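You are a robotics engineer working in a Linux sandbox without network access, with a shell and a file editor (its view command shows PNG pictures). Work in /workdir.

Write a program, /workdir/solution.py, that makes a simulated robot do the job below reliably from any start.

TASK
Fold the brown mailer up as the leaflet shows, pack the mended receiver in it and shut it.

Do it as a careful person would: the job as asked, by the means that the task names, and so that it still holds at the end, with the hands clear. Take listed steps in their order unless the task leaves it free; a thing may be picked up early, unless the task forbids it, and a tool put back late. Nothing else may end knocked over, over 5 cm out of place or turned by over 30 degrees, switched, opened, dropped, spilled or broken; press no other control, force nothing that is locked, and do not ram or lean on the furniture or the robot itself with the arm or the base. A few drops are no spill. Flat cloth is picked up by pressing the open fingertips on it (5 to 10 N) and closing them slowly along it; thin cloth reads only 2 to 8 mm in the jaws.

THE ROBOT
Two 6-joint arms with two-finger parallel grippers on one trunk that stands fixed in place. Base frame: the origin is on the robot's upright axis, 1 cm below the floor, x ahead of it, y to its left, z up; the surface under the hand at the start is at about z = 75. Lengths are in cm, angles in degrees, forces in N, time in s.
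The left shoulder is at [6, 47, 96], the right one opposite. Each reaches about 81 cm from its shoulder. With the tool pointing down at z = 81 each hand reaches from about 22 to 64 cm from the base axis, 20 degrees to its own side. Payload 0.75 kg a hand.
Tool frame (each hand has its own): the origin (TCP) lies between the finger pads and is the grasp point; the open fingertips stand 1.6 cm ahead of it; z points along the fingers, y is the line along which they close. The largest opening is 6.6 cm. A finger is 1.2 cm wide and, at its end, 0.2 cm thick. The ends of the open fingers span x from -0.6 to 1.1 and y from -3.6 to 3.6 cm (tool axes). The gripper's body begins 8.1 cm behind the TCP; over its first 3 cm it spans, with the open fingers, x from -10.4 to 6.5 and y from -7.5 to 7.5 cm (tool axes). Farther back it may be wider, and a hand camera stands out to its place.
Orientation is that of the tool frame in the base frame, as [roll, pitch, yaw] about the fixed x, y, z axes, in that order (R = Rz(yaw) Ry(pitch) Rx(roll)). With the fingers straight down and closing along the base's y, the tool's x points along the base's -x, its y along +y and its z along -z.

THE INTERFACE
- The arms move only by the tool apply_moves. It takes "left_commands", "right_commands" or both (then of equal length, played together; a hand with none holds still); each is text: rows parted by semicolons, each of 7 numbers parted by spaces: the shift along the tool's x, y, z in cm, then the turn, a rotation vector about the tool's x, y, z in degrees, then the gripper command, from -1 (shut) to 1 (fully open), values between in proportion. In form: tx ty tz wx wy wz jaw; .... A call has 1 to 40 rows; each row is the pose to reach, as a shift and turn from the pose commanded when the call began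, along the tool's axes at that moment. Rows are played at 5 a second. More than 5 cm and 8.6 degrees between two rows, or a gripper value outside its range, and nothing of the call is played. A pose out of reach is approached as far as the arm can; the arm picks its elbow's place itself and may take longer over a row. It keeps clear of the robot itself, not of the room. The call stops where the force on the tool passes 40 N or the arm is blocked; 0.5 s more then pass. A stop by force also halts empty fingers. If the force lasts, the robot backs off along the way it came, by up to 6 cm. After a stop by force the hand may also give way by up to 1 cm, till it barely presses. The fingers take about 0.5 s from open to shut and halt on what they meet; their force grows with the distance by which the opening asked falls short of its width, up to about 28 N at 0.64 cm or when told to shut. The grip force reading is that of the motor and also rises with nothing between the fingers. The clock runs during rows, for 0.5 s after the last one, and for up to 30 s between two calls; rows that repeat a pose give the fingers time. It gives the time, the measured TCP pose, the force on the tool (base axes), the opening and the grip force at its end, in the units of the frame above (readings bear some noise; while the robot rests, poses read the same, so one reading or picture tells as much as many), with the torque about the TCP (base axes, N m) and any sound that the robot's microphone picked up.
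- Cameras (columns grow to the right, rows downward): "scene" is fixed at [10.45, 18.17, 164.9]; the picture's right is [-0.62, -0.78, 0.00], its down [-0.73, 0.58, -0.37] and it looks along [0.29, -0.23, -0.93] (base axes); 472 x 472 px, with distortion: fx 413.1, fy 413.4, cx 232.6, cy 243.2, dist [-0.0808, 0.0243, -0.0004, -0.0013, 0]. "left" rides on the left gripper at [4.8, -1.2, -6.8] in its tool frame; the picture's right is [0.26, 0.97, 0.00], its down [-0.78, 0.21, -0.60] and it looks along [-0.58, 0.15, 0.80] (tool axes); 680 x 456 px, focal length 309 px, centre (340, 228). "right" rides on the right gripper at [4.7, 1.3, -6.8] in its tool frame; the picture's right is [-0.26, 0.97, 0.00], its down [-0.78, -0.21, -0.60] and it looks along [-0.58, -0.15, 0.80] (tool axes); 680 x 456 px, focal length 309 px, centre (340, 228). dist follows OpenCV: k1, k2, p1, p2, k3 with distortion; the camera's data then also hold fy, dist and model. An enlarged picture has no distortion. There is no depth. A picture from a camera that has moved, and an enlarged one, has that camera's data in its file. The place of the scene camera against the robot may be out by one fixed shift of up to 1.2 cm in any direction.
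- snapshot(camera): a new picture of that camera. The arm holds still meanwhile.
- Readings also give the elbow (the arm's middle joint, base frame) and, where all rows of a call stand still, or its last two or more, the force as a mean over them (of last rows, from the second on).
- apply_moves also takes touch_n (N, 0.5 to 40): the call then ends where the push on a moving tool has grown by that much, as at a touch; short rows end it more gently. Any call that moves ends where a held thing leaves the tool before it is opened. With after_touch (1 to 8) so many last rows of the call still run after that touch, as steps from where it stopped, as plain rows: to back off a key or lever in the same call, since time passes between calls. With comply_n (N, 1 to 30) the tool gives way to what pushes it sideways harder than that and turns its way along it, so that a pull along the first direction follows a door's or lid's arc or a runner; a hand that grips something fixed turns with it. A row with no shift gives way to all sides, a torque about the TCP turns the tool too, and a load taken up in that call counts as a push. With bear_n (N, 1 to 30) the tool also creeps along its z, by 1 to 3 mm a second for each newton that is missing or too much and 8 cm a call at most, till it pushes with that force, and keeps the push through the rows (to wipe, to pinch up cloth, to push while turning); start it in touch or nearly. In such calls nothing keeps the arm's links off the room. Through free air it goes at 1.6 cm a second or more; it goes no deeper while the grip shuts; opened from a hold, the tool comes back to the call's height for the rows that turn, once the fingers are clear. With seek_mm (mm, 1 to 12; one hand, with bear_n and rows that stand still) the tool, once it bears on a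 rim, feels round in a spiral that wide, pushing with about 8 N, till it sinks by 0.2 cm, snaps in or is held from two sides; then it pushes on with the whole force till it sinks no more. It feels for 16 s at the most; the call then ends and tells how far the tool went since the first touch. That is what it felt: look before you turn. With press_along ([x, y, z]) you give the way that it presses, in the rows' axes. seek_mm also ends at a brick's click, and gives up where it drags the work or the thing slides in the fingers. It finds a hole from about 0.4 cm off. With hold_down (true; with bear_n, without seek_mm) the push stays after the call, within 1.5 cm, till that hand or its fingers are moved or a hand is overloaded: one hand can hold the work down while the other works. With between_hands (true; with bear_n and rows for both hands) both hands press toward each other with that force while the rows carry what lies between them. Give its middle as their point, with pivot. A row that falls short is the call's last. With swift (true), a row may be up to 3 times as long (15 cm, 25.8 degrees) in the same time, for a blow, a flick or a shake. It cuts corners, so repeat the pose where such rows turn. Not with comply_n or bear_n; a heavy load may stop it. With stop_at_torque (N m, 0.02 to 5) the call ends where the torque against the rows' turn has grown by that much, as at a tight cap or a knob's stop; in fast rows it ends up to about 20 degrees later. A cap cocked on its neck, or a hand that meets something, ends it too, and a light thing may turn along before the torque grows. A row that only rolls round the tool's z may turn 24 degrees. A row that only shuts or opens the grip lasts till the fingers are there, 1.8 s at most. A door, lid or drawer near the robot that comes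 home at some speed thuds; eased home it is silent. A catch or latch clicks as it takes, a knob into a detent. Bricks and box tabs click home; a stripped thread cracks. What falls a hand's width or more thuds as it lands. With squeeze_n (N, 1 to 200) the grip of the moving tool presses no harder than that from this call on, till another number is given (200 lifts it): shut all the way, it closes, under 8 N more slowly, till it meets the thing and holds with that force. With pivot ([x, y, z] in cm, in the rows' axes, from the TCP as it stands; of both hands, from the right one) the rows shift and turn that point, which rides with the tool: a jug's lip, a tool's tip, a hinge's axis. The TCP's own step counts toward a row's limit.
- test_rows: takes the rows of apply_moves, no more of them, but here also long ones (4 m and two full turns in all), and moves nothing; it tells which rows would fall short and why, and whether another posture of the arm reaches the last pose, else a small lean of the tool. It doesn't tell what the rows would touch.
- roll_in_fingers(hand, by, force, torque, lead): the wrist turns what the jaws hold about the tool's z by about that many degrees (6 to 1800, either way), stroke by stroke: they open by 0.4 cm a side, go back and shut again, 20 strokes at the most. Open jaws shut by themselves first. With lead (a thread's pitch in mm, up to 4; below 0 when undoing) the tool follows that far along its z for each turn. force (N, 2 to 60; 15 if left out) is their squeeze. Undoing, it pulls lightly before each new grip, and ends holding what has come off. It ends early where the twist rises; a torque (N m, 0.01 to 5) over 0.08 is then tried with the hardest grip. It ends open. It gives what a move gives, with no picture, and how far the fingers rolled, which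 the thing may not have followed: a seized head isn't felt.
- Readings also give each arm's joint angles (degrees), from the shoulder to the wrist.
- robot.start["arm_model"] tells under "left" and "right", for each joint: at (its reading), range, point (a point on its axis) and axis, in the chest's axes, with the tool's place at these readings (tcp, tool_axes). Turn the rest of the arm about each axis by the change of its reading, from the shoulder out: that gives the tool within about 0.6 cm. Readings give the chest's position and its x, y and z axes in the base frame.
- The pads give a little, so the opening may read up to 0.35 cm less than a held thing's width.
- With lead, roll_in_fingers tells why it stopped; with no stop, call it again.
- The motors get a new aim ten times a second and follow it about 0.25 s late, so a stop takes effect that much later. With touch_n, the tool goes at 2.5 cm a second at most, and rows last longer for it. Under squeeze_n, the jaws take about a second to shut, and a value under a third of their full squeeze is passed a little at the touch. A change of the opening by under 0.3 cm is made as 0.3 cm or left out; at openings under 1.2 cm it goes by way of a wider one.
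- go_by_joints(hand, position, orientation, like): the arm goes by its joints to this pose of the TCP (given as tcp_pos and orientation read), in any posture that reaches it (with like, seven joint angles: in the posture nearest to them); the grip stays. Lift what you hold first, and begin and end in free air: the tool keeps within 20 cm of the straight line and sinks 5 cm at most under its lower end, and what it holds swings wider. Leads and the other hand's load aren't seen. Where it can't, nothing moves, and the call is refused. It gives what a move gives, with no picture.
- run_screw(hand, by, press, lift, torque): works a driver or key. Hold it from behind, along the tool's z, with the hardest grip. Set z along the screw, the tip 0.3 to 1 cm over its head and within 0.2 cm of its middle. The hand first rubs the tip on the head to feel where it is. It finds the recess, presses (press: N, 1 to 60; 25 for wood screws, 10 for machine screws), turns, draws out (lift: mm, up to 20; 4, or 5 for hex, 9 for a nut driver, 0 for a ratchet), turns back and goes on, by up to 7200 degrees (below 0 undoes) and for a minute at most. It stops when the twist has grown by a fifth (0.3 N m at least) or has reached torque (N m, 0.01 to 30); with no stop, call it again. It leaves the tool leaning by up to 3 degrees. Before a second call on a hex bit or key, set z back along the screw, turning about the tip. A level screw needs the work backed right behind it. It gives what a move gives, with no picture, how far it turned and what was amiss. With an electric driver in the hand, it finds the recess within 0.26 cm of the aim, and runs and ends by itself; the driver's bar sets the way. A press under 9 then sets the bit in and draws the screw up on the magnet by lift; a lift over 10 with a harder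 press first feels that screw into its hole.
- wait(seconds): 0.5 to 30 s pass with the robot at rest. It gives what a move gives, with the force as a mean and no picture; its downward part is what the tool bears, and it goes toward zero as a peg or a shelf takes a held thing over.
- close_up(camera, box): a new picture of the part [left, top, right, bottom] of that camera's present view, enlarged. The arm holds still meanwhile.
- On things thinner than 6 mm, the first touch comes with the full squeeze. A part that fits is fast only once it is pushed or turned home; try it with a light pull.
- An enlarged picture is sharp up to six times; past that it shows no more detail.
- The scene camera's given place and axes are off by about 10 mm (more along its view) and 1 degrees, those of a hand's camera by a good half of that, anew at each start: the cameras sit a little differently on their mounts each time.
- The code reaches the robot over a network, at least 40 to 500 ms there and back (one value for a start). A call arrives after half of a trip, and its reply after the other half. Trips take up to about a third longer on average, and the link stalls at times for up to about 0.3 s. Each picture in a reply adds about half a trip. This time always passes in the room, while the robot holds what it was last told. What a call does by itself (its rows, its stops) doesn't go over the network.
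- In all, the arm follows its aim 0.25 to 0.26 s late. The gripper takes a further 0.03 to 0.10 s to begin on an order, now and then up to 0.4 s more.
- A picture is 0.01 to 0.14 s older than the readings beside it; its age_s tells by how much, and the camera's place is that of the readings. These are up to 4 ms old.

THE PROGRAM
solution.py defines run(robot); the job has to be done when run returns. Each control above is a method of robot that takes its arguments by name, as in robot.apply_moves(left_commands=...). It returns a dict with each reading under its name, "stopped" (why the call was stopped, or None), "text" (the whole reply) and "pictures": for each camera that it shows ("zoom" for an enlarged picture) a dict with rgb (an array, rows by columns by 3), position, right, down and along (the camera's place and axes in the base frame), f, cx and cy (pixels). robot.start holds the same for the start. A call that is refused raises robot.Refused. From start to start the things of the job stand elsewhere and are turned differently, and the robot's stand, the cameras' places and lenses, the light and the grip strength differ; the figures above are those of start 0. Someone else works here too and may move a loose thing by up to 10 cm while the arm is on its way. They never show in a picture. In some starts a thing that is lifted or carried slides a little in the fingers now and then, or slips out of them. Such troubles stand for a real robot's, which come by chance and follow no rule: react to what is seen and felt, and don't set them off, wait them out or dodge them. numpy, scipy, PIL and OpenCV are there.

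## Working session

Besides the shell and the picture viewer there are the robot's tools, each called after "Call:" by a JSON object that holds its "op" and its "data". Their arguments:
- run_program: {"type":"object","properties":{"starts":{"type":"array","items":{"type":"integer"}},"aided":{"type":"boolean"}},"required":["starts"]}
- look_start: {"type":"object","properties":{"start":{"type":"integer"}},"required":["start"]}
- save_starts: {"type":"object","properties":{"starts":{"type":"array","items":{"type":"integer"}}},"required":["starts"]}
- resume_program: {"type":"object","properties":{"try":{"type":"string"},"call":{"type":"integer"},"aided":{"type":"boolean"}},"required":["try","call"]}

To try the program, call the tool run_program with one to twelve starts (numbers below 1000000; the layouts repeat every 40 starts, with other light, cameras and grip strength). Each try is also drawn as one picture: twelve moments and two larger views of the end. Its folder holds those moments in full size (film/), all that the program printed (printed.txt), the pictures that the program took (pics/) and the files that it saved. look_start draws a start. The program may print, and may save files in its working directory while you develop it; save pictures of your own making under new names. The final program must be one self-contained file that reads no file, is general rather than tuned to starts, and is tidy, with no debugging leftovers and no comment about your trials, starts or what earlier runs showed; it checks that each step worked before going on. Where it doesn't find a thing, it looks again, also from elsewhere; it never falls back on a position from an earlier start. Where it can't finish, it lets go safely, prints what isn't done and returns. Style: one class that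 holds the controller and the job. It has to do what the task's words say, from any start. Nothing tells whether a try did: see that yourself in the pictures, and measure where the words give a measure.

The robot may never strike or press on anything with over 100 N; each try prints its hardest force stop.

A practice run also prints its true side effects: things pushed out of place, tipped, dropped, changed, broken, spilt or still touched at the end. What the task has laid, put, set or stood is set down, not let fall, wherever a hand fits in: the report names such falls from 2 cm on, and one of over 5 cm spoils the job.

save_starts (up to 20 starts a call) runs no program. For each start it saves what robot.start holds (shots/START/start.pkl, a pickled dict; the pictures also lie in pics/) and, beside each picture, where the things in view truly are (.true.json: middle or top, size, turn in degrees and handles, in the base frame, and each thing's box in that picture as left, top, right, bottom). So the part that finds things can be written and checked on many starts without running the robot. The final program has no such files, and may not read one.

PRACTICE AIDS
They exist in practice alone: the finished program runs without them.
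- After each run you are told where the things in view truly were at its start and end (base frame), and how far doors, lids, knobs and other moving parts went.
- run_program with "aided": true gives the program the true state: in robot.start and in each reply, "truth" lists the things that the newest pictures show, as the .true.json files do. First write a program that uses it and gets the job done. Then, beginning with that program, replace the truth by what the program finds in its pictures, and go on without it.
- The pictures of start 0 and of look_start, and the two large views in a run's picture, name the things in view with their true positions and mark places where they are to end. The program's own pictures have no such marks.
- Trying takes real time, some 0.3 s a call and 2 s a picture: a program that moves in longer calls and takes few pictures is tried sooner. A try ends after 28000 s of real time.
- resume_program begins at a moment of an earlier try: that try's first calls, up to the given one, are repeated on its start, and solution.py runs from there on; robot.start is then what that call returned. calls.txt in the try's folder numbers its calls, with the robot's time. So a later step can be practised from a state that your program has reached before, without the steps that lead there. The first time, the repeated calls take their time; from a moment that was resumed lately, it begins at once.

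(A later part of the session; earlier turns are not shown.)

Call:
{"op": "run_program", "data": {"starts": [240,241,242,243,245,246,247,252,254,255,256,267]}}

```text
start 240: the program ran to its end; ended at 998 s after 361 calls; force stops 0; side effects: none; picture: runs/129_start240/film.png
truly, at the start (base frame, cm): brown mailer middle [34.0, 9.1, 74.8], turned -118.0 degrees; mended receiver middle [32.1, -18.1, 75.8], turned -156.0 degrees; brown mailer inside top [34.4, 8.9, 74.9], turned -118.0 degrees; brown mailer left outer wall middle [39.3, 18.8, 74.8], turned to -0.0 degrees (shut 90.0, open 0.0); brown mailer left wall top middle [40.7, 21.4, 74.8], turned to -0.0 degrees (shut 90.0, open 0.0); brown mailer left front ear middle [32.1, 21.7, 74.8], turned to -0.0 degrees (shut 90.0, open 0.0); brown mailer left inner wall middle [42.1, 24.0, 74.8], turned to -0.0 degrees (shut 90.0, open 0.0); brown mailer left back ear middle [45.6, 14.5, 74.8], turned to 0.0 degrees (shut 90.0, open 0.0); brown mailer front wall middle [27.2, 12.8, 74.8], turned to 0.0 degrees (shut 90.0, open 0.0); brown mailer back wall middle [40.9, 5.4, 74.8], turned to -0.0 degrees (shut 90.0, open 0.0); brown mailer left lid wing middle [52.0, 9.8, 74.8], turned to 0.0 degrees (shut 90.0, open 0.0); brown mailer lid middle [47.6, 1.8, 74.8], turned to -0.0 degrees (shut 90.0, open 0.0); brown mailer right outer wall middle [28.8, -0.6, 74.8], turned to -0.0 degrees (shut 90.0, open 0.0); brown mailer right front ear middle [22.4, 3.8, 74.8], turned to -0.0 degrees (shut 90.0, open 0.0); brown mailer right inner wall middle [26.0, -5.8, 74.8], turned to -0.0 degrees (shut 90.0, open 0.0); brown mailer right wall top middle [27.4, -3.2, 74.8], turned to -0.0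 degrees (shut 90.0, open 0.0)
truly, at the end (base frame, cm): brown mailer right wall top middle [37.2, -3.8, 80.1], turned to 89.5 degrees (shut 90.0, open 0.0); brown mailer left wall top middle [37.1, 12.2, 80.1], turned to 94.3 degrees (shut 90.0, open 0.0); brown mailer right outer wall middle [37.2, -4.2, 77.5], turned to 89.5 degrees (shut 90.0, open 0.0); brown mailer left outer wall middle [37.1, 12.6, 77.5], turned to 89.5 degrees (shut 90.0, open 0.0); brown mailer right lid wing middle [37.2, -3.0, 78.0], turned to 88.8 degrees (shut 90.0, open 0.0); brown mailer left lid wing middle [37.2, 11.4, 78.0], turned to 88.8 degrees (shut 90.0, open 0.0); brown mailer right inner wall middle [37.2, -3.4, 77.5], turned to 89.7 degrees (shut 90.0, open 0.0); brown mailer left inner wall middle [37.1, 11.8, 77.5], turned to 84.9 degrees (shut 90.0, open 0.0); brown mailer lid middle [37.2, 4.2, 79.9], turned to 91.5 degrees (shut 90.0, open 0.0); brown mailer tuck flap middle [32.3, 4.2, 77.4], turned to 88.0 degrees (shut 90.0, open 0.0); brown mailer front wall middle [31.9, 4.2, 77.4], turned to 89.3 degrees (shut 90.0, open 0.0); brown mailer back wall middle [42.2, 4.2, 77.5], turned to 91.1 degrees (shut 90.0, open 0.0); racing wheel middle [37.7, -38.5, 78.2], turned -6.0 degrees; racing wheel middle [29.4, -37.6, 78.2], turned -6.0 degrees; wheel board middle [33.1, -41.4, 75.2], turned -96.0 degrees; car battery middle [50.3, -39.0, 75.7], turned -96.0 degrees
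truly, parts that move: brown mailer left outer wall turns from 90 (shut) to 0 (open) degrees: -0 at the start, -0 to 90.4 on the way, 89.5 at the end; brown mailer left wall top turns from 90 (shut) to 0 (open) degrees: -0 at the start, -0 to 98.5 on the way, 94.3 at the end; brown mailer left front ear turns from 90 (shut) to 0 (open) degrees: -0 at the start, -32 to 151.3 on the way, 89.4 at the end; brown mailer left inner wall turns from 90 (shut) to 0 (open) degrees: -0 at the start, -0 to 109.5 on the way, 84.9 at the end; brown mailer left back ear turns from 90 (shut) to 0 (open) degrees: 0 at the start, -27.9 to 152 on the way, 89.4 at the end; brown mailer front wall turns from 90 (shut) to 0 (open) degrees: 0 at the start, 0 to 147.8 on the way, 89.3 at the end; brown mailer back wall turns from 90 (shut) to 0 (open) degrees: -0 at the start, -0 to 141.5 on the way, 91.1 at the end; brown mailer left lid wing turns from 90 (shut) to 0 (open) degrees: 0 at the start, -17 to 150.4 on the way, 88.8 at the end
The receiver is packed and the mailer is shut.

start 241: the program ran to its end; ended at 1104 s after 382 calls; force stops 0; side effects: none; picture: runs/129_start241/film.png
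truly, at the start (base frame, cm): brown mailer middle [32.6, 17.2, 73.8], turned -103.0 degrees; mended receiver middle [38.2, -9.8, 74.9], turned -24.0 degrees; brown mailer inside top [33.0, 17.1, 74.0], turned -103.0 degrees; brown mailer right inner wall middle [29.0, 0.7, 73.8], turned to -0.0 degrees (shut 90.0, open 0.0); brown mailer right wall top middle [29.6, 3.5, 73.8], turned to -0.0 degrees (shut 90.0, open 0.0); brown mailer right outer wall middle [30.2, 6.4, 73.8], turned to -0.0 degrees (shut 90.0, open 0.0); brown mailer left inner wall middle [36.3, 33.6, 73.8], turned to -0.0 degrees (shut 90.0, open 0.0); brown mailer right front ear middle [22.9, 8.8, 73.8], turned to -0.0 degrees (shut 90.0, open 0.0); brown mailer left wall top middle [35.6, 30.8, 73.8], turned to -0.0 degrees (shut 90.0, open 0.0); brown mailer right back ear middle [37.9, 5.5, 73.8], turned to 0.0 degrees (shut 90.0, open 0.0); brown mailer left back ear middle [42.3, 25.5, 73.8], turned to 0.0 degrees (shut 90.0, open 0.0); brown mailer left outer wall middle [35.0, 27.9, 73.8], turned to -0.0 degrees (shut 90.0, open 0.0); brown mailer left lid wing middle [49.7, 22.7, 73.8], turned to 0.0 degrees (shut 90.0, open 0.0); brown mailer left front ear middle [27.3, 28.8, 73.8], turned to -0.0 degrees (shut 90.0, open 0.0); brown mailer right lid wing middle [45.8, 4.9, 73.8], turned to 0.0 degrees (shut 90.0, open 0.0); brown mailer front wall middle [25.0, 18.8, 73.8], turned to 0.0 degrees (shut 90.0, open 0.0)
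truly, at the end (base frame, cm): brown mailer right wall top middle [37.5, -5.7, 79.1], turned to 94.9 degrees (shut 90.0, open 0.0); brown mailer left wall top middle [37.2, 10.3, 79.1], turned to 90.4 degrees (shut 90.0, open 0.0); brown mailer right outer wall middle [37.5, -6.1, 76.5], turned to 89.5 degrees (shut 90.0, open 0.0); brown mailer right lid wing middle [37.5, -4.9, 77.0], turned to 88.8 degrees (shut 90.0, open 0.0); brown mailer left outer wall middle [37.2, 10.7, 76.5], turned to 89.5 degrees (shut 90.0, open 0.0); brown mailer right inner wall middle [37.5, -5.3, 76.5], turned to 84.3 degrees (shut 90.0, open 0.0); brown mailer left lid wing middle [37.3, 9.5, 77.0], turned to 88.8 degrees (shut 90.0, open 0.0); brown mailer left inner wall middle [37.2, 9.9, 76.5], turned to 88.8 degrees (shut 90.0, open 0.0); racing wheel middle [40.3, -31.5, 77.3], turned 2.0 degrees; racing wheel middle [31.9, -31.8, 77.3], turned 2.0 degrees; brown mailer lid middle [37.4, 2.3, 78.9], turned to 91.5 degrees (shut 90.0, open 0.0); brown mailer front wall middle [32.2, 2.2, 76.4], turned to 89.3 degrees (shut 90.0, open 0.0); brown mailer tuck flap middle [32.5, 2.2, 76.4], turned to 88.0 degrees (shut 90.0, open 0.0); brown mailer back wall middle [42.4, 2.4, 76.5], turned to 91.1 degrees (shut 90.0, open 0.0); wheel board middle [36.1, -35.1, 74.3], turned -88.0 degrees; racing wheel middle [40.6, -38.3, 77.3], turned -178.0 degrees
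truly, parts that move: brown mailer right inner wall turns from 90 (shut) to 0 (open) degrees: -0 at the start, -0 to 109 on the way, 84.3 at the end; brown mailer right wall top turns from 90 (shut) to 0 (open) degrees: -0 at the start, -0.5 to 98.2 on the way, 94.9 at the end; brown mailer right outer wall turns from 90 (shut) to 0 (open) degrees: -0 at the start, -0 to 90.4 on the way, 89.5 at the end; brown mailer left inner wall turns from 90 (shut) to 0 (open) degrees: -0 at the start, -0 to 109.3 on the way, 88.8 at the end; brown mailer right front ear turns from 90 (shut) to 0 (open) degrees: -0 at the start, -31.6 to 150.2 on the way, 89.4 at the end; brown mailer left wall top turns from 90 (shut) to 0 (open) degrees: -0 at the start, -0 to 98.3 on the way, 90.4 at the end; brown mailer right back ear turns from 90 (shut) to 0 (open) degrees: 0 at the start, -29.4 to 154 on the way, 89.4 at the end; brown mailer left back ear turns from 90 (shut) to 0 (open) degrees: 0 at the start, -29.4 to 151.8 on the way, 89.4 at the end
putting the receiver aside: the receiver is no longer where it was
The receiver is packed and the mailer is shut.

start 242: the program ran to its end; ended at 1224 s after 369 calls; force stops 0; side effects: none; picture: runs/129_start242/film.png
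truly, at the start (base frame, cm): brown mailer middle [37.4, 8.4, 75.1], turned -57.0 degrees; mended receiver middle [48.1, -15.7, 76.1], turned 80.0 degrees; brown mailer inside top [37.7, 8.6, 75.2], turned -57.0 degrees; brown mailer right front ear middle [36.5, -4.3, 75.1], turned to -0.0 degrees (shut 90.0, open 0.0); brown mailer right inner wall middle [46.5, -5.7, 75.1], turned to -0.0 degrees (shut 90.0, open 0.0); brown mailer right wall top middle [45.0, -3.3, 75.1], turned to -0.0 degrees (shut 90.0, open 0.0); brown mailer left back ear middle [38.2, 21.2, 75.1], turned to 0.0 degrees (shut 90.0, open 0.0); brown mailer right outer wall middle [43.3, -0.8, 75.1], turned to -0.0 degrees (shut 90.0, open 0.0); brown mailer left outer wall middle [31.4, 17.7, 75.1], turned to -0.0 degrees (shut 90.0, open 0.0); brown mailer left wall top middle [29.8, 20.2, 75.1], turned to -0.0 degrees (shut 90.0, open 0.0); brown mailer left inner wall middle [28.2, 22.6, 75.1], turned to -0.0 degrees (shut 90.0, open 0.0); brown mailer front wall middle [30.8, 4.2, 75.1], turned to 0.0 degrees (shut 90.0, open 0.0); brown mailer left lid wing middle [45.4, 24.5, 75.1], turned to 0.0 degrees (shut 90.0, open 0.0); brown mailer back wall middle [43.9, 12.7, 75.1], turned to -0.0 degrees (shut 90.0, open 0.0); brown mailer left front ear middle [25.4, 12.8, 75.1], turned to -0.0 degrees (shut 90.0, open 0.0); brown mailer lid middle [50.3, 16.8, 75.1], turned to -0.0 degrees (shut 90.0, open 0.0)
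truly, at the end (base frame, cm): brown mailer left wall top middle [37.4, 12.2, 80.4], turned to 94.1 degrees (shut 90.0, open 0.0); brown mailer right wall top middle [37.5, -3.9, 80.4], turned to 94.4 degrees (shut 90.0, open 0.0); brown mailer left outer wall middle [37.4, 12.5, 77.8], turned to 89.5 degrees (shut 90.0, open 0.0); brown mailer right outer wall middle [37.5, -4.2, 77.8], turned to 89.5 degrees (shut 90.0, open 0.0); brown mailer left lid wing middle [37.5, 11.4, 78.2], turned to 88.8 degrees (shut 90.0, open 0.0); brown mailer right lid wing middle [37.5, -3.1, 78.2], turned to 88.8 degrees (shut 90.0, open 0.0); brown mailer left inner wall middle [37.4, 11.8, 77.8], turned to 85.1 degrees (shut 90.0, open 0.0); brown mailer right inner wall middle [37.5, -3.5, 77.8], turned to 84.8 degrees (shut 90.0, open 0.0); brown mailer lid middle [37.5, 4.2, 80.2], turned to 91.5 degrees (shut 90.0, open 0.0); brown mailer tuck flap middle [32.6, 4.1, 77.6], turned to 88.0 degrees (shut 90.0, open 0.0); brown mailer front wall middle [32.3, 4.1, 77.7], turned to 89.3 degrees (shut 90.0, open 0.0); brown mailer back wall middle [42.6, 4.2, 77.7], turned to 91.1 degrees (shut 90.0, open 0.0); racing wheel middle [31.1, -42.3, 78.5], turned -3.0 degrees; wheel board middle [35.1, -45.9, 75.5], turned -93.0 degrees; car battery middle [52.2, -42.5, 76.0], turned -93.0 degrees; leaflet middle [73.2, 5.2, 88.2], turned -91.0 degrees
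truly, parts that move: brown mailer right front ear turns from 90 (shut) to 0 (open) degrees: -0 at the start, -43.7 to 151 on the way, 89.4 at the end; brown mailer right inner wall turns from 90 (shut) to 0 (open) degrees: -0 at the start, -0 to 108.6 on the way, 84.8 at the end; brown mailer right wall top turns from 90 (shut) to 0 (open) degrees: -0 at the start, -0.5 to 98.4 on the way, 94.4 at the end; brown mailer left back ear turns from 90 (shut) to 0 (open) degrees: 0 at the start, -28 to 149 on the way, 89.4 at the end; brown mailer right outer wall turns from 90 (shut) to 0 (open) degrees: -0 at the start, -0 to 90.5 on the way, 89.5 at the end; brown mailer left outer wall turns from 90 (shut) to 0 (open) degrees: -0 at the start, -0 to 90.4 on the way, 89.5 at the end; brown mailer left wall top turns from 90 (shut) to 0 (open) degrees: -0 at the start, -0 to 98.5 on the way, 94.1 at the end; brown mailer left inner wall turns from 90 (shut) to 0 (open) degrees: -0 at the start, -0 to 109 on the way, 85.1 at the end
The receiver is packed and the mailer is shut.

start 243: the program ran to its end; ended at 974 s after 347 calls; force stops 0; side effects: none; picture: runs/129_start243/film.png
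truly, at the start (base frame, cm): brown mailer middle [39.1, 11.0, 73.5], turned -74.0 degrees; mended receiver middle [46.9, -15.0, 74.6], turned -118.0 degrees; brown mailer inside top [39.5, 11.1, 73.7], turned -74.0 degrees; brown mailer left outer wall middle [36.1, 21.6, 73.5], turned to -0.0 degrees (shut 90.0, open 0.0); brown mailer left wall top middle [35.3, 24.5, 73.5], turned to -0.0 degrees (shut 90.0, open 0.0); brown mailer left back ear middle [43.7, 22.9, 73.5], turned to 0.0 degrees (shut 90.0, open 0.0); brown mailer left inner wall middle [34.5, 27.3, 73.5], turned to -0.0 degrees (shut 90.0, open 0.0); brown mailer right front ear middle [34.5, -0.9, 73.5], turned to -0.0 degrees (shut 90.0, open 0.0); brown mailer right inner wall middle [43.7, -5.3, 73.5], turned to -0.0 degrees (shut 90.0, open 0.0); brown mailer left front ear middle [29.0, 18.8, 73.5], turned to -0.0 degrees (shut 90.0, open 0.0); brown mailer right wall top middle [42.9, -2.5, 73.5], turned to -0.0 degrees (shut 90.0, open 0.0); brown mailer left lid wing middle [51.6, 24.0, 73.5], turned to 0.0 degrees (shut 90.0, open 0.0); brown mailer back wall middle [46.6, 13.1, 73.5], turned to -0.0 degrees (shut 90.0, open 0.0); brown mailer right outer wall middle [42.1, 0.4, 73.5], turned to -0.0 degrees (shut 90.0, open 0.0); brown mailer front wall middle [31.6, 8.9, 73.5], turned to 0.0 degrees (shut 90.0, open 0.0); brown mailer lid middle [54.0, 15.2, 73.5], turned to -0.0 degrees (shut 90.0, open 0.0)
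truly, at the end (base frame, cm): brown mailer right wall top middle [37.4, -4.2, 78.8], turned to 90.7 degrees (shut 90.0, open 0.0); brown mailer left wall top middle [37.5, 11.8, 78.8], turned to 90.7 degrees (shut 90.0, open 0.0); brown mailer right outer wall middle [37.4, -4.5, 76.2], turned to 89.5 degrees (shut 90.0, open 0.0); brown mailer left outer wall middle [37.5, 12.2, 76.2], turned to 89.5 degrees (shut 90.0, open 0.0); brown mailer right lid wing middle [37.5, -3.4, 76.7], turned to 89.9 degrees (shut 90.0, open 0.0); brown mailer left lid wing middle [37.5, 11.0, 76.7], turned to 88.8 degrees (shut 90.0, open 0.0); brown mailer right inner wall middle [37.4, -3.8, 76.3], turned to 88.5 degrees (shut 90.0, open 0.0); brown mailer left inner wall middle [37.5, 11.5, 76.3], turned to 88.6 degrees (shut 90.0, open 0.0); brown mailer lid middle [37.5, 3.8, 78.6], turned to 91.4 degrees (shut 90.0, open 0.0); brown mailer tuck flap middle [32.6, 3.8, 76.1], turned to 88.0 degrees (shut 90.0, open 0.0); brown mailer front wall middle [32.3, 3.8, 76.2], turned to 89.3 degrees (shut 90.0, open 0.0); brown mailer back wall middle [42.5, 3.8, 76.2], turned to 91.1 degrees (shut 90.0, open 0.0); racing wheel middle [49.8, -35.6, 77.0], turned 6.0 degrees; wheel board middle [45.8, -39.5, 74.0], turned -84.0 degrees; car battery middle [62.2, -33.5, 74.5], turned -84.0 degrees; leaflet middle [75.5, 14.2, 86.7], turned -83.0 degrees
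truly, parts that move: brown mailer left outer wall turns from 90 (shut) to 0 (open) degrees: -0 at the start, -0 to 90.4 on the way, 89.5 at the end; brown mailer left wall top turns from 90 (shut) to 0 (open) degrees: -0 at the start, -0 to 98.9 on the way, 90.7 at the end; brown mailer left back ear turns from 90 (shut) to 0 (open) degrees: 0 at the start, -28.7 to 150.5 on the way, 89.4 at the end; brown mailer left inner wall turns from 90 (shut) to 0 (open) degrees: -0 at the start, -0 to 104.9 on the way, 88.6 at the end; brown mailer right front ear turns from 90 (shut) to 0 (open) degrees: -0 at the start, -42.4 to 150.6 on the way, 89.4 at the end; brown mailer right inner wall turns from 90 (shut) to 0 (open) degrees: -0 at the start, -0 to 109.6 on the way, 88.5 at the end; brown mailer left front ear turns from 90 (shut) to 0 (open) degrees: -0 at the start, -42.4 to 146.6 on the way, 89.4 at the end; brown mailer right wall top turns from 90 (shut) to 0 (open) degrees: -0 at the start, -0.5 to 98.2 on the way, 90.7 at the end
The receiver is packed and the mailer is shut.

start 245: the program ran to its end; ended at 1084 s after 361 calls; force stops 0; side effects: none; picture: runs/129_start245/film.png
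truly, at the start (base frame, cm): brown mailer middle [33.0, 12.8, 73.4], turned -106.0 degrees; mended receiver middle [34.2, -18.6, 74.5], turned -109.0 degrees; brown mailer inside top [33.4, 12.7, 73.6], turned -106.0 degrees; brown mailer right lid wing middle [45.4, -0.2, 73.4], turned to 0.0 degrees (shut 90.0, open 0.0); brown mailer right back ear middle [37.6, 0.9, 73.4], turned to 0.0 degrees (shut 90.0, open 0.0); brown mailer right inner wall middle [28.4, -3.4, 73.4], turned to -0.0 degrees (shut 90.0, open 0.0); brown mailer right wall top middle [29.2, -0.6, 73.4], turned to -0.0 degrees (shut 90.0, open 0.0); racing wheel middle [46.0, -28.0, 76.9], turned 6.0 degrees; racing wheel middle [37.6, -28.8, 76.9], turned 6.0 degrees; brown mailer right outer wall middle [30.0, 2.2, 73.4], turned to -0.0 degrees (shut 90.0, open 0.0); brown mailer lid middle [47.8, 8.6, 73.4], turned to -0.0 degrees (shut 90.0, open 0.0); brown mailer back wall middle [40.5, 10.7, 73.4], turned to -0.0 degrees (shut 90.0, open 0.0); wheel board middle [42.0, -31.8, 73.9], turned -84.0 degrees; brown mailer left outer wall middle [36.0, 23.4, 73.4], turned to -0.0 degrees (shut 90.0, open 0.0); brown mailer left wall top middle [36.8, 26.3, 73.4], turned to -0.0 degrees (shut 90.0, open 0.0); brown mailer tuck flap middle [54.8, 6.6, 73.4], turned to -0.0 degrees (shut 90.0, open 0.0)
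truly, at the end (base frame, cm): brown mailer right wall top middle [37.7, -1.8, 78.8], turned to 90.0 degrees (shut 90.0, open 0.0); brown mailer left wall top middle [37.8, 14.3, 78.8], turned to 89.5 degrees (shut 90.0, open 0.0); brown mailer right outer wall middle [37.7, -2.1, 76.1], turned to 89.5 degrees (shut 90.0, open 0.0); brown mailer left outer wall middle [37.8, 14.6, 76.1], turned to 89.5 degrees (shut 90.0, open 0.0); brown mailer right lid wing middle [37.8, -1.0, 76.6], turned to 89.6 degrees (shut 90.0, open 0.0); brown mailer right inner wall middle [37.7, -1.4, 76.2], turned to 89.2 degrees (shut 90.0, open 0.0); brown mailer left lid wing middle [37.9, 13.5, 76.6], turned to 88.8 degrees (shut 90.0, open 0.0); brown mailer left inner wall middle [37.8, 13.9, 76.2], turned to 89.7 degrees (shut 90.0, open 0.0); racing wheel middle [37.6, -28.8, 76.9], turned 6.0 degrees; brown mailer lid middle [37.8, 6.2, 78.5], turned to 91.5 degrees (shut 90.0, open 0.0); racing wheel middle [46.0, -28.0, 76.9], turned 6.0 degrees; brown mailer tuck flap middle [32.9, 6.3, 76.0], turned to 88.0 degrees (shut 90.0, open 0.0); brown mailer front wall middle [32.5, 6.3, 76.1], turned to 89.3 degrees (shut 90.0, open 0.0); brown mailer back wall middle [42.8, 6.2, 76.1], turned to 91.1 degrees (shut 90.0, open 0.0); wheel board middle [42.0, -31.8, 73.9], turned -84.0 degrees; racing wheel middle [38.3, -35.6, 76.9], turned -174.0 degrees
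truly, parts that move: brown mailer right lid wing turns from 90 (shut) to 0 (open) degrees: 0 at the start, 0 to 152.9 on the way, 89.6 at the end; brown mailer right back ear turns from 90 (shut) to 0 (open) degrees: 0 at the start, -27.8 to 152.1 on the way, 89.4 at the end; brown mailer right inner wall turns from 90 (shut) to 0 (open) degrees: -0 at the start, -0 to 109.3 on the way, 89.2 at the end; brown mailer right wall top turns from 90 (shut) to 0 (open) degrees: -0 at the start, -0.4 to 98.3 on the way, 90 at the end; brown mailer right outer wall turns from 90 (shut) to 0 (open) degrees: -0 at the start, -0 to 90.4 on the way, 89.5 at the end; brown mailer lid turns from 90 (shut) to 0 (open) degrees: -0 at the start, -0 to 91.5 on the way, 91.5 at the end; brown mailer back wall turns from 90 (shut) to 0 (open) degrees: -0 at the start, -0 to 148.2 on the way, 91.1 at the end; brown mailer left outer wall turns from 90 (shut) to 0 (open) degrees: -0 at the start, -0 to 90.4 on the way, 89.5 at the end
The receiver is packed and the mailer is shut.

start 246: the program ran to its end; ended at 1060 s after 373 calls; force stops 0; side effects: none; picture: runs/129_start246/film.png
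truly, at the start (base frame, cm): brown mailer middle [29.4, 13.6, 73.2], turned -82.0 degrees; mended receiver middle [31.1, -17.2, 74.3], turned -53.0 degrees; brown mailer inside top [29.8, 13.7, 73.4], turned -82.0 degrees; brown mailer right inner wall middle [31.6, -3.1, 73.2], turned to -0.0 degrees (shut 90.0, open 0.0); brown mailer right wall top middle [31.3, -0.2, 73.2], turned to -0.0 degrees (shut 90.0, open 0.0); brown mailer right outer wall middle [30.9, 2.7, 73.2], turned to -0.0 degrees (shut 90.0, open 0.0); brown mailer right back ear middle [38.4, 4.5, 73.2], turned to 0.0 degrees (shut 90.0, open 0.0); brown mailer right front ear middle [23.2, 2.5, 73.2], turned to -0.0 degrees (shut 90.0, open 0.0); brown mailer left back ear middle [35.7, 24.8, 73.2], turned to 0.0 degrees (shut 90.0, open 0.0); brown mailer right lid wing middle [46.0, 6.7, 73.2], turned to 0.0 degrees (shut 90.0, open 0.0); brown mailer left outer wall middle [28.0, 24.6, 73.2], turned to -0.0 degrees (shut 90.0, open 0.0); brown mailer left wall top middle [27.6, 27.5, 73.2], turned to -0.0 degrees (shut 90.0, open 0.0); brown mailer left inner wall middle [27.2, 30.4, 73.2], turned to -0.0 degrees (shut 90.0, open 0.0); brown mailer left lid wing middle [43.6, 24.7, 73.2], turned to 0.0 degrees (shut 90.0, open 0.0); brown mailer back wall middle [37.2, 14.7, 73.2], turned to -0.0 degrees (shut 90.0, open 0.0); brown mailer left front ear middle [20.5, 22.8, 73.2], turned to -0.0 degrees (shut 90.0, open 0.0)
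truly, at the end (base frame, cm): brown mailer left wall top middle [38.1, 11.6, 78.5], turned to 92.1 degrees (shut 90.0, open 0.0); brown mailer right wall top middle [37.8, -4.5, 78.5], turned to 94.2 degrees (shut 90.0, open 0.0); brown mailer left outer wall middle [38.1, 11.9, 75.9], turned to 89.5 degrees (shut 90.0, open 0.0); brown mailer right outer wall middle [37.8, -4.8, 75.9], turned to 89.5 degrees (shut 90.0, open 0.0); brown mailer left lid wing middle [38.1, 10.8, 76.4], turned to 88.8 degrees (shut 90.0, open 0.0); brown mailer right lid wing middle [37.9, -3.7, 76.4], turned to 89.0 degrees (shut 90.0, open 0.0); brown mailer left inner wall middle [38.1, 11.2, 75.9], turned to 87.1 degrees (shut 90.0, open 0.0); brown mailer right inner wall middle [37.8, -4.1, 75.9], turned to 85.0 degrees (shut 90.0, open 0.0); brown mailer lid middle [38.0, 3.6, 78.3], turned to 91.5 degrees (shut 90.0, open 0.0); brown mailer tuck flap middle [33.1, 3.6, 75.8], turned to 88.0 degrees (shut 90.0, open 0.0); brown mailer front wall middle [32.8, 3.6, 75.8], turned to 89.3 degrees (shut 90.0, open 0.0); racing wheel middle [41.2, -34.7, 76.7], turned 2.0 degrees; racing wheel middle [32.8, -34.9, 76.7], turned 2.0 degrees; brown mailer back wall middle [43.0, 3.5, 75.9], turned to 91.1 degrees (shut 90.0, open 0.0); wheel board middle [37.0, -38.2, 73.7], turned -88.0 degrees; racing wheel middle [41.4, -41.5, 76.7], turned -178.0 degrees
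truly, parts that move: brown mailer right inner wall turns from 90 (shut) to 0 (open) degrees: -0 at the start, -0 to 109.2 on the way, 85 at the end; brown mailer right wall top turns from 90 (shut) to 0 (open) degrees: -0 at the start, -0.5 to 98 on the way, 94.2 at the end; brown mailer right outer wall turns from 90 (shut) to 0 (open) degrees: -0 at the start, -0 to 90.4 on the way, 89.5 at the end; brown mailer right back ear turns from 90 (shut) to 0 (open) degrees: 0 at the start, -29.9 to 153.7 on the way, 89.4 at the end; brown mailer right front ear turns from 90 (shut) to 0 (open) degrees: -0 at the start, -33.6 to 155.1 on the way, 89.4 at the end; brown mailer left back ear turns from 90 (shut) to 0 (open) degrees: 0 at the start, -29.9 to 151 on the way, 89.4 at the end; brown mailer right lid wing turns from 90 (shut) to 0 (open) degrees: 0 at the start, 0 to 152 on the way, 89 at the end; brown mailer left outer wall turns from 90 (shut) to 0 (open) degrees: -0 at the start, -0 to 90.4 on the way, 89.5 at the end
The receiver is packed and the mailer is shut.

start 247: the program ran to its end; ended at 1008 s after 369 calls; force stops 0; side effects: none; picture: runs/129_start247/film.png
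truly, at the start (base frame, cm): brown mailer middle [29.5, 12.1, 74.4], turned -104.0 degrees; mended receiver middle [39.2, -11.0, 75.4], turned 130.0 degrees; brown mailer inside top [29.9, 12.0, 74.5], turned -104.0 degrees; brown mailer left back ear middle [39.5, 20.1, 74.4], turned to 0.0 degrees (shut 90.0, open 0.0); brown mailer left lid wing middle [46.8, 17.1, 74.4], turned to 0.0 degrees (shut 90.0, open 0.0); brown mailer left inner wall middle [33.7, 28.4, 74.4], turned to -0.0 degrees (shut 90.0, open 0.0); brown mailer left wall top middle [33.0, 25.6, 74.4], turned to -0.0 degrees (shut 90.0, open 0.0); brown mailer left outer wall middle [32.2, 22.7, 74.4], turned to -0.0 degrees (shut 90.0, open 0.0); brown mailer right wall top middle [26.1, -1.5, 74.4], turned to -0.0 degrees (shut 90.0, open 0.0); brown mailer right inner wall middle [25.4, -4.3, 74.4], turned to -0.0 degrees (shut 90.0, open 0.0); brown mailer right outer wall middle [26.8, 1.4, 74.4], turned to -0.0 degrees (shut 90.0, open 0.0); brown mailer back wall middle [37.1, 10.2, 74.4], turned to -0.0 degrees (shut 90.0, open 0.0); brown mailer right back ear middle [34.5, 0.3, 74.4], turned to 0.0 degrees (shut 90.0, open 0.0); brown mailer lid middle [44.5, 8.3, 74.4], turned to -0.0 degrees (shut 90.0, open 0.0); brown mailer left front ear middle [24.6, 23.9, 74.4], turned to -0.0 degrees (shut 90.0, open 0.0); brown mailer right front ear middle [19.6, 4.0, 74.4], turned to -0.0 degrees (shut 90.0, open 0.0)
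truly, at the end (base frame, cm): brown mailer right wall top middle [37.3, -3.7, 79.7], turned to 94.3 degrees (shut 90.0, open 0.0); brown mailer left wall top middle [37.3, 12.4, 79.7], turned to 89.6 degrees (shut 90.0, open 0.0); brown mailer right outer wall middle [37.3, -4.0, 77.1], turned to 89.5 degrees (shut 90.0, open 0.0); brown mailer left outer wall middle [37.3, 12.7, 77.1], turned to 89.5 degrees (shut 90.0, open 0.0); brown mailer right lid wing middle [37.4, -2.9, 77.5], turned to 88.8 degrees (shut 90.0, open 0.0); brown mailer left lid wing middle [37.4, 11.6, 77.5], turned to 88.8 degrees (shut 90.0, open 0.0); brown mailer right inner wall middle [37.3, -3.3, 77.1], turned to 84.9 degrees (shut 90.0, open 0.0); brown mailer left inner wall middle [37.3, 12.0, 77.1], turned to 89.6 degrees (shut 90.0, open 0.0); brown mailer lid middle [37.4, 4.4, 79.5], turned to 91.4 degrees (shut 90.0, open 0.0); brown mailer tuck flap middle [32.4, 4.4, 76.9], turned to 88.1 degrees (shut 90.0, open 0.0); brown mailer front wall middle [32.1, 4.4, 77.0], turned to 89.3 degrees (shut 90.0, open 0.0); brown mailer back wall middle [42.4, 4.4, 77.0], turned to 91.1 degrees (shut 90.0, open 0.0); racing wheel middle [38.4, -36.6, 77.8], turned -2.0 degrees; racing wheel middle [30.0, -36.4, 77.8], turned -2.0 degrees; wheel board middle [34.0, -39.9, 74.8], turned -92.0 degrees; car battery middle [51.1, -36.2, 75.3], turned -92.0 degrees
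truly, parts that move: brown mailer left back ear turns from 90 (shut) to 0 (open) degrees: 0 at the start, -28 to 149.4 on the way, 89.4 at the end; brown mailer left lid wing turns from 90 (shut) to 0 (open) degrees: 0 at the start, -20.3 to 145.5 on the way, 88.8 at the end; brown mailer left inner wall turns from 90 (shut) to 0 (open) degrees: -0 at the start, -0 to 109.1 on the way, 89.6 at the end; brown mailer left wall top turns from 90 (shut) to 0 (open) degrees: -0 at the start, -0 to 98.4 on the way, 89.6 at the end; brown mailer left outer wall turns from 90 (shut) to 0 (open) degrees: -0 at the start, -0 to 90.4 on the way, 89.5 at the end; brown mailer right wall top turns from 90 (shut) to 0 (open) degrees: -0 at the start, -0.5 to 98.2 on the way, 94.3 at the end; brown mailer right inner wall turns from 90 (shut) to 0 (open) degrees: -0 at the start, -0 to 109 on the way, 84.9 at the end; brown mailer right outer wall turns from 90 (shut) to 0 (open) degrees: -0 at the start, -0 to 90.3 on the way, 89.5 at the end
The receiver is packed and the mailer is shut.

start 252: the program ran to its end; ended at 1048 s after 369 calls; force stops 0; side effects: none; picture: runs/129_start252/film.png
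truly, at the start (base frame, cm): brown mailer middle [31.8, 9.4, 73.3], turned -74.0 degrees; mended receiver middle [48.7, -4.2, 74.3], turned -76.0 degrees; brown mailer inside top [32.1, 9.5, 73.4], turned -74.0 degrees; brown mailer left lid wing middle [44.3, 22.3, 73.3], turned to 0.0 degrees (shut 90.0, open 0.0); brown mailer left back ear middle [36.4, 21.3, 73.3], turned to 0.0 degrees (shut 90.0, open 0.0); brown mailer lid middle [46.6, 13.5, 73.3], turned to -0.0 degrees (shut 90.0, open 0.0); brown mailer right inner wall middle [36.3, -6.9, 73.3], turned to -0.0 degrees (shut 90.0, open 0.0); brown mailer tuck flap middle [53.6, 15.5, 73.3], turned to -0.0 degrees (shut 90.0, open 0.0); brown mailer right wall top middle [35.5, -4.1, 73.3], turned to -0.0 degrees (shut 90.0, open 0.0); brown mailer right outer wall middle [34.7, -1.2, 73.3], turned to -0.0 degrees (shut 90.0, open 0.0); brown mailer back wall middle [39.3, 11.5, 73.3], turned to -0.0 degrees (shut 90.0, open 0.0); leaflet middle [68.2, 21.0, 86.4], turned -87.0 degrees; brown mailer right front ear middle [27.1, -2.5, 73.3], turned to -0.0 degrees (shut 90.0, open 0.0); brown mailer left outer wall middle [28.8, 20.0, 73.3], turned to -0.0 degrees (shut 90.0, open 0.0); brown mailer left wall top middle [28.0, 22.8, 73.3], turned to -0.0 degrees (shut 90.0, open 0.0); brown mailer right back ear middle [41.9, 1.6, 73.3], turned to 0.0 degrees (shut 90.0, open 0.0)
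truly, at the end (base frame, cm): brown mailer right wall top middle [37.6, -3.4, 78.6], turned to 92.1 degrees (shut 90.0, open 0.0); brown mailer left wall top middle [37.3, 12.6, 78.6], turned to 90.1 degrees (shut 90.0, open 0.0); brown mailer right outer wall middle [37.6, -3.7, 75.9], turned to 89.5 degrees (shut 90.0, open 0.0); brown mailer left outer wall middle [37.2, 13.0, 75.9], turned to 89.5 degrees (shut 90.0, open 0.0); brown mailer right lid wing middle [37.7, -2.6, 76.4], turned to 88.8 degrees (shut 90.0, open 0.0); brown mailer left lid wing middle [37.3, 11.8, 76.4], turned to 88.8 degrees (shut 90.0, open 0.0); brown mailer right inner wall middle [37.6, -3.0, 76.0], turned to 87.2 degrees (shut 90.0, open 0.0); brown mailer left inner wall middle [37.3, 12.2, 76.0], turned to 89.1 degrees (shut 90.0, open 0.0); racing wheel middle [41.3, -29.9, 76.7], turned 5.0 degrees; racing wheel middle [33.0, -30.6, 76.7], turned 5.0 degrees; brown mailer lid middle [37.5, 4.6, 78.3], turned to 91.5 degrees (shut 90.0, open 0.0); brown mailer tuck flap middle [32.6, 4.5, 75.8], turned to 88.0 degrees (shut 90.0, open 0.0); brown mailer front wall middle [32.3, 4.5, 75.9], turned to 89.3 degrees (shut 90.0, open 0.0); brown mailer back wall middle [42.5, 4.7, 75.9], turned to 91.1 degrees (shut 90.0, open 0.0); wheel board middle [37.3, -33.7, 73.7], turned -85.0 degrees; racing wheel middle [41.9, -36.7, 76.7], turned -175.0 degrees
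truly, parts that move: brown mailer left lid wing turns from 90 (shut) to 0 (open) degrees: 0 at the start, -16.6 to 144.5 on the way, 88.8 at the end; brown mailer left back ear turns from 90 (shut) to 0 (open) degrees: 0 at the start, -33.6 to 151.7 on the way, 89.4 at the end; brown mailer lid turns from 90 (shut) to 0 (open) degrees: -0 at the start, -0 to 91.5 on the way, 91.5 at the end; brown mailer right inner wall turns from 90 (shut) to 0 (open) degrees: -0 at the start, -0 to 108.5 on the way, 87.2 at the end; brown mailer tuck flap turns from 90 (shut) to 0 (open) degrees: -0 at the start, -0 to 118.4 on the way, 88 at the end; brown mailer right wall top turns from 90 (shut) to 0 (open) degrees: -0 at the start, -0.5 to 98.3 on the way, 92.1 at the end; brown mailer right outer wall turns from 90 (shut) to 0 (open) degrees: -0 at the start, -0 to 90.4 on the way, 89.5 at the end; brown mailer back wall turns from 90 (shut) to 0 (open) degrees: -0 at the start, -0 to 149.7 on the way, 91.1 at the end
The receiver is packed and the mailer is shut.

start 254: the program ran to its end; ended at 1077 s after 368 calls; force stops 0; side effects: none; picture: runs/129_start254/film.png
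truly, at the start (base frame, cm): brown mailer middle [30.8, 15.1, 73.6], turned -91.0 degrees; mended receiver middle [40.1, -16.4, 74.6], turned -59.0 degrees; brown mailer inside top [31.2, 15.1, 73.7], turned -91.0 degrees; brown mailer right inner wall middle [30.6, -1.8, 73.6], turned to -0.0 degrees (shut 90.0, open 0.0); brown mailer right wall top middle [30.6, 1.1, 73.6], turned to -0.0 degrees (shut 90.0, open 0.0); brown mailer right outer wall middle [30.7, 4.1, 73.6], turned to -0.0 degrees (shut 90.0, open 0.0); brown mailer left back ear middle [38.6, 25.2, 73.6], turned to 0.0 degrees (shut 90.0, open 0.0); brown mailer left outer wall middle [31.0, 26.1, 73.6], turned to -0.0 degrees (shut 90.0, open 0.0); brown mailer right back ear middle [38.4, 4.7, 73.6], turned to 0.0 degrees (shut 90.0, open 0.0); brown mailer back wall middle [38.6, 15.0, 73.6], turned to -0.0 degrees (shut 90.0, open 0.0); brown mailer left wall top middle [31.0, 29.1, 73.6], turned to -0.0 degrees (shut 90.0, open 0.0); brown mailer left lid wing middle [46.5, 24.0, 73.6], turned to 0.0 degrees (shut 90.0, open 0.0); brown mailer left inner wall middle [31.0, 32.0, 73.6], turned to -0.0 degrees (shut 90.0, open 0.0); brown mailer right front ear middle [23.0, 5.0, 73.6], turned to -0.0 degrees (shut 90.0, open 0.0); brown mailer lid middle [46.3, 14.9, 73.6], turned to -0.0 degrees (shut 90.0, open 0.0); brown mailer left front ear middle [23.3, 25.4, 73.6], turned to -0.0 degrees (shut 90.0, open 0.0)
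truly, at the end (base frame, cm): brown mailer right wall top middle [38.2, -3.5, 78.9], turned to 90.1 degrees (shut 90.0, open 0.0); brown mailer left wall top middle [38.0, 12.6, 78.9], turned to 94.2 degrees (shut 90.0, open 0.0); brown mailer right outer wall middle [38.2, -3.8, 76.3], turned to 89.5 degrees (shut 90.0, open 0.0); brown mailer right lid wing middle [38.3, -2.7, 76.8], turned to 88.8 degrees (shut 90.0, open 0.0); brown mailer left outer wall middle [38.0, 12.9, 76.3], turned to 89.5 degrees (shut 90.0, open 0.0); brown mailer right inner wall middle [38.2, -3.1, 76.3], turned to 89.2 degrees (shut 90.0, open 0.0); brown mailer left lid wing middle [38.1, 11.8, 76.8], turned to 88.8 degrees (shut 90.0, open 0.0); brown mailer left inner wall middle [38.0, 12.2, 76.3], turned to 85.0 degrees (shut 90.0, open 0.0); brown mailer lid middle [38.2, 4.6, 78.7], turned to 91.4 degrees (shut 90.0, open 0.0); brown mailer tuck flap middle [33.2, 4.5, 76.1], turned to 88.1 degrees (shut 90.0, open 0.0); brown mailer front wall middle [32.9, 4.5, 76.2], turned to 89.3 degrees (shut 90.0, open 0.0); brown mailer back wall middle [43.2, 4.6, 76.3], turned to 91.2 degrees (shut 90.0, open 0.0); racing wheel middle [33.6, -34.9, 77.0], turned -2.0 degrees; racing wheel middle [42.0, -35.2, 77.0], turned -2.0 degrees; wheel board middle [37.6, -38.4, 74.0], turned -92.0 degrees; racing wheel middle [33.4, -41.7, 77.0], turned 178.0 degrees
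truly, parts that move: brown mailer right inner wall turns from 90 (shut) to 0 (open) degrees: -0 at the start, -0 to 110.3 on the way, 89.2 at the end; brown mailer right wall top turns from 90 (shut) to 0 (open) degrees: -0 at the start, -0.5 to 98.3 on the way, 90.1 at the end; brown mailer right outer wall turns from 90 (shut) to 0 (open) degrees: -0 at the start, -0 to 90.4 on the way, 89.5 at the end; brown mailer left back ear turns from 90 (shut) to 0 (open) degrees: 0 at the start, -27.8 to 151.2 on the way, 89.4 at the end; brown mailer left outer wall turns from 90 (shut) to 0 (open) degrees: -0 at the start, -0 to 90.4 on the way, 89.5 at the end; brown mailer right back ear turns from 90 (shut) to 0 (open) degrees: 0 at the start, -27.8 to 152.6 on the way, 89.4 at the end; brown mailer back wall turns from 90 (shut) to 0 (open) degrees: -0 at the start, -0 to 148.2 on the way, 91.2 at the end; brown mailer left wall top turns from 90 (shut) to 0 (open) degrees: -0 at the start, -0 to 98.4 on the way, 94.2 at the end
The receiver is packed and the mailer is shut.

start 255: the program ran to its end; ended at 1011 s after 358 calls; force stops 0; side effects: none; picture: runs/129_start255/film.png
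truly, at the start (base frame, cm): brown mailer middle [38.1, 10.3, 74.1], turned -113.0 degrees; mended receiver middle [52.2, -14.5, 75.2], turned -25.0 degrees; brown mailer inside top [38.4, 10.1, 74.3], turned -113.0 degrees; brown mailer left front ear middle [35.1, 22.7, 74.1], turned to -0.0 degrees (shut 90.0, open 0.0); brown mailer left outer wall middle [42.4, 20.4, 74.1], turned to -0.0 degrees (shut 90.0, open 0.0); brown mailer left wall top middle [43.6, 23.1, 74.1], turned to -0.0 degrees (shut 90.0, open 0.0); brown mailer front wall middle [30.9, 13.4, 74.1], turned to 0.0 degrees (shut 90.0, open 0.0); brown mailer left inner wall middle [44.7, 25.8, 74.1], turned to -0.0 degrees (shut 90.0, open 0.0); finned controller middle [36.9, -77.8, 75.1], turned -91.0 degrees; car chassis middle [48.5, -61.9, 81.0], turned -91.0 degrees; car motor middle [44.2, -78.8, 75.3], turned -91.0 degrees; brown mailer left back ear middle [49.1, 16.6, 74.1], turned to 0.0 degrees (shut 90.0, open 0.0); small receiver middle [36.8, -84.0, 74.9], turned -91.0 degrees; brown mailer back wall middle [45.2, 7.2, 74.1], turned to -0.0 degrees (shut 90.0, open 0.0); brown mailer right front ear middle [27.0, 3.9, 74.1], turned to -0.0 degrees (shut 90.0, open 0.0); thumb nut middle [44.1, -85.6, 74.6], turned -91.0 degrees
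truly, at the end (base frame, cm): brown mailer right wall top middle [37.4, -4.1, 79.4], turned to 90.1 degrees (shut 90.0, open 0.0); brown mailer left wall top middle [37.2, 11.9, 79.4], turned to 90.8 degrees (shut 90.0, open 0.0); brown mailer right outer wall middle [37.4, -4.4, 76.8], turned to 89.5 degrees (shut 90.0, open 0.0); brown mailer left outer wall middle [37.2, 12.3, 76.8], turned to 89.5 degrees (shut 90.0, open 0.0); brown mailer right lid wing middle [37.4, -3.3, 77.3], turned to 88.8 degrees (shut 90.0, open 0.0); brown mailer left lid wing middle [37.3, 11.2, 77.3], turned to 88.8 degrees (shut 90.0, open 0.0); brown mailer right inner wall middle [37.4, -3.7, 76.8], turned to 89.1 degrees (shut 90.0, open 0.0); brown mailer left inner wall middle [37.2, 11.6, 76.8], turned to 88.4 degrees (shut 90.0, open 0.0); brown mailer lid middle [37.3, 3.9, 79.2], turned to 91.5 degrees (shut 90.0, open 0.0); brown mailer front wall middle [32.1, 3.9, 76.7], turned to 89.3 degrees (shut 90.0, open 0.0); brown mailer tuck flap middle [32.4, 3.9, 76.7], turned to 88.0 degrees (shut 90.0, open 0.0); brown mailer back wall middle [42.4, 4.0, 76.8], turned to 91.1 degrees (shut 90.0, open 0.0); racing wheel middle [37.1, -35.8, 77.6], turned -1.0 degrees; racing wheel middle [45.5, -35.9, 77.6], turned -1.0 degrees; wheel board middle [41.2, -39.2, 74.6], turned -91.0 degrees; racing wheel middle [37.0, -42.6, 77.6], turned 179.0 degrees
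truly, parts that move: brown mailer left front ear turns from 90 (shut) to 0 (open) degrees: -0 at the start, -37.3 to 148.8 on the way, 89.4 at the end; brown mailer left outer wall turns from 90 (shut) to 0 (open) degrees: -0 at the start, -0 to 90.4 on the way, 89.5 at the end; brown mailer left wall top turns from 90 (shut) to 0 (open) degrees: -0 at the start, -0 to 98.3 on the way, 90.8 at the end; brown mailer front wall turns from 90 (shut) to 0 (open) degrees: 0 at the start, 0 to 149 on the way, 89.3 at the end; brown mailer left inner wall turns from 90 (shut) to 0 (open) degrees: -0 at the start, -0 to 107.5 on the way, 88.4 at the end; brown mailer left back ear turns from 90 (shut) to 0 (open) degrees: 0 at the start, -27.8 to 150 on the way, 89.4 at the end; brown mailer back wall turns from 90 (shut) to 0 (open) degrees: -0 at the start, -0 to 148 on the way, 91.1 at the end; brown mailer right front ear turns from 90 (shut) to 0 (open) degrees: -0 at the start, -37.3 to 152.5 on the way, 89.4 at the end
The receiver is packed and the mailer is shut.

start 256: the program ran to its end; ended at 1015 s after 358 calls; force stops 0; side effects: none; picture: runs/129_start256/film.png
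truly, at the start (base frame, cm): brown mailer middle [30.8, -7.1, 74.2], turned -116.0 degrees; mended receiver middle [35.5, -32.7, 75.2], turned 63.0 degrees; brown mailer inside top [31.2, -7.3, 74.3], turned -116.0 degrees; brown mailer front wall middle [23.9, -3.7, 74.2], turned to 0.0 degrees (shut 90.0, open 0.0); brown mailer left front ear middle [28.5, 5.4, 74.2], turned to -0.0 degrees (shut 90.0, open 0.0); brown mailer left outer wall middle [35.7, 2.7, 74.2], turned to -0.0 degrees (shut 90.0, open 0.0); brown mailer left wall top middle [37.0, 5.4, 74.2], turned to -0.0 degrees (shut 90.0, open 0.0); brown mailer left inner wall middle [38.3, 8.0, 74.2], turned to -0.0 degrees (shut 90.0, open 0.0); brown mailer left back ear middle [42.2, -1.3, 74.2], turned to 0.0 degrees (shut 90.0, open 0.0); brown mailer back wall middle [37.9, -10.6, 74.2], turned to -0.0 degrees (shut 90.0, open 0.0); brown mailer right front ear middle [19.5, -12.9, 74.2], turned to -0.0 degrees (shut 90.0, open 0.0); brown mailer right outer wall middle [26.0, -17.0, 74.2], turned to -0.0 degrees (shut 90.0, open 0.0); brown mailer right back ear middle [33.2, -19.7, 74.2], turned to 0.0 degrees (shut 90.0, open 0.0); brown mailer right wall top middle [24.7, -19.7, 74.2], turned to -0.0 degrees (shut 90.0, open 0.0); brown mailer left lid wing middle [48.8, -5.8, 74.2], turned to 0.0 degrees (shut 90.0, open 0.0); brown mailer lid middle [44.7, -13.9, 74.2], turned to -0.0 degrees (shut 90.0, open 0.0)
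truly, at the end (base frame, cm): brown mailer right wall top middle [37.8, -4.6, 79.5], turned to 89.7 degrees (shut 90.0, open 0.0); brown mailer left wall top middle [37.6, 11.5, 79.5], turned to 90.5 degrees (shut 90.0, open 0.0); brown mailer right outer wall middle [37.8, -4.9, 76.9], turned to 89.5 degrees (shut 90.0, open 0.0); brown mailer left outer wall middle [37.6, 11.8, 76.9], turned to 89.5 degrees (shut 90.0, open 0.0); brown mailer right lid wing middle [37.8, -3.8, 77.4], turned to 88.8 degrees (shut 90.0, open 0.0); brown mailer left lid wing middle [37.7, 10.7, 77.4], turned to 88.8 degrees (shut 90.0, open 0.0); brown mailer right inner wall middle [37.8, -4.2, 76.9], turned to 89.5 degrees (shut 90.0, open 0.0); brown mailer left inner wall middle [37.6, 11.1, 76.9], turned to 88.8 degrees (shut 90.0, open 0.0); brown mailer lid middle [37.7, 3.4, 79.3], turned to 91.4 degrees (shut 90.0, open 0.0); brown mailer tuck flap middle [32.8, 3.4, 76.7], turned to 88.0 degrees (shut 90.0, open 0.0); brown mailer front wall middle [32.5, 3.4, 76.8], turned to 89.3 degrees (shut 90.0, open 0.0); brown mailer back wall middle [42.8, 3.5, 76.9], turned to 91.1 degrees (shut 90.0, open 0.0); racing wheel middle [31.5, -47.8, 77.6], turned -3.0 degrees; racing wheel middle [39.9, -48.2, 77.6], turned -3.0 degrees; leaflet middle [72.8, -1.5, 87.3], turned -93.0 degrees; car battery middle [52.5, -48.0, 75.1], turned -93.0 degrees
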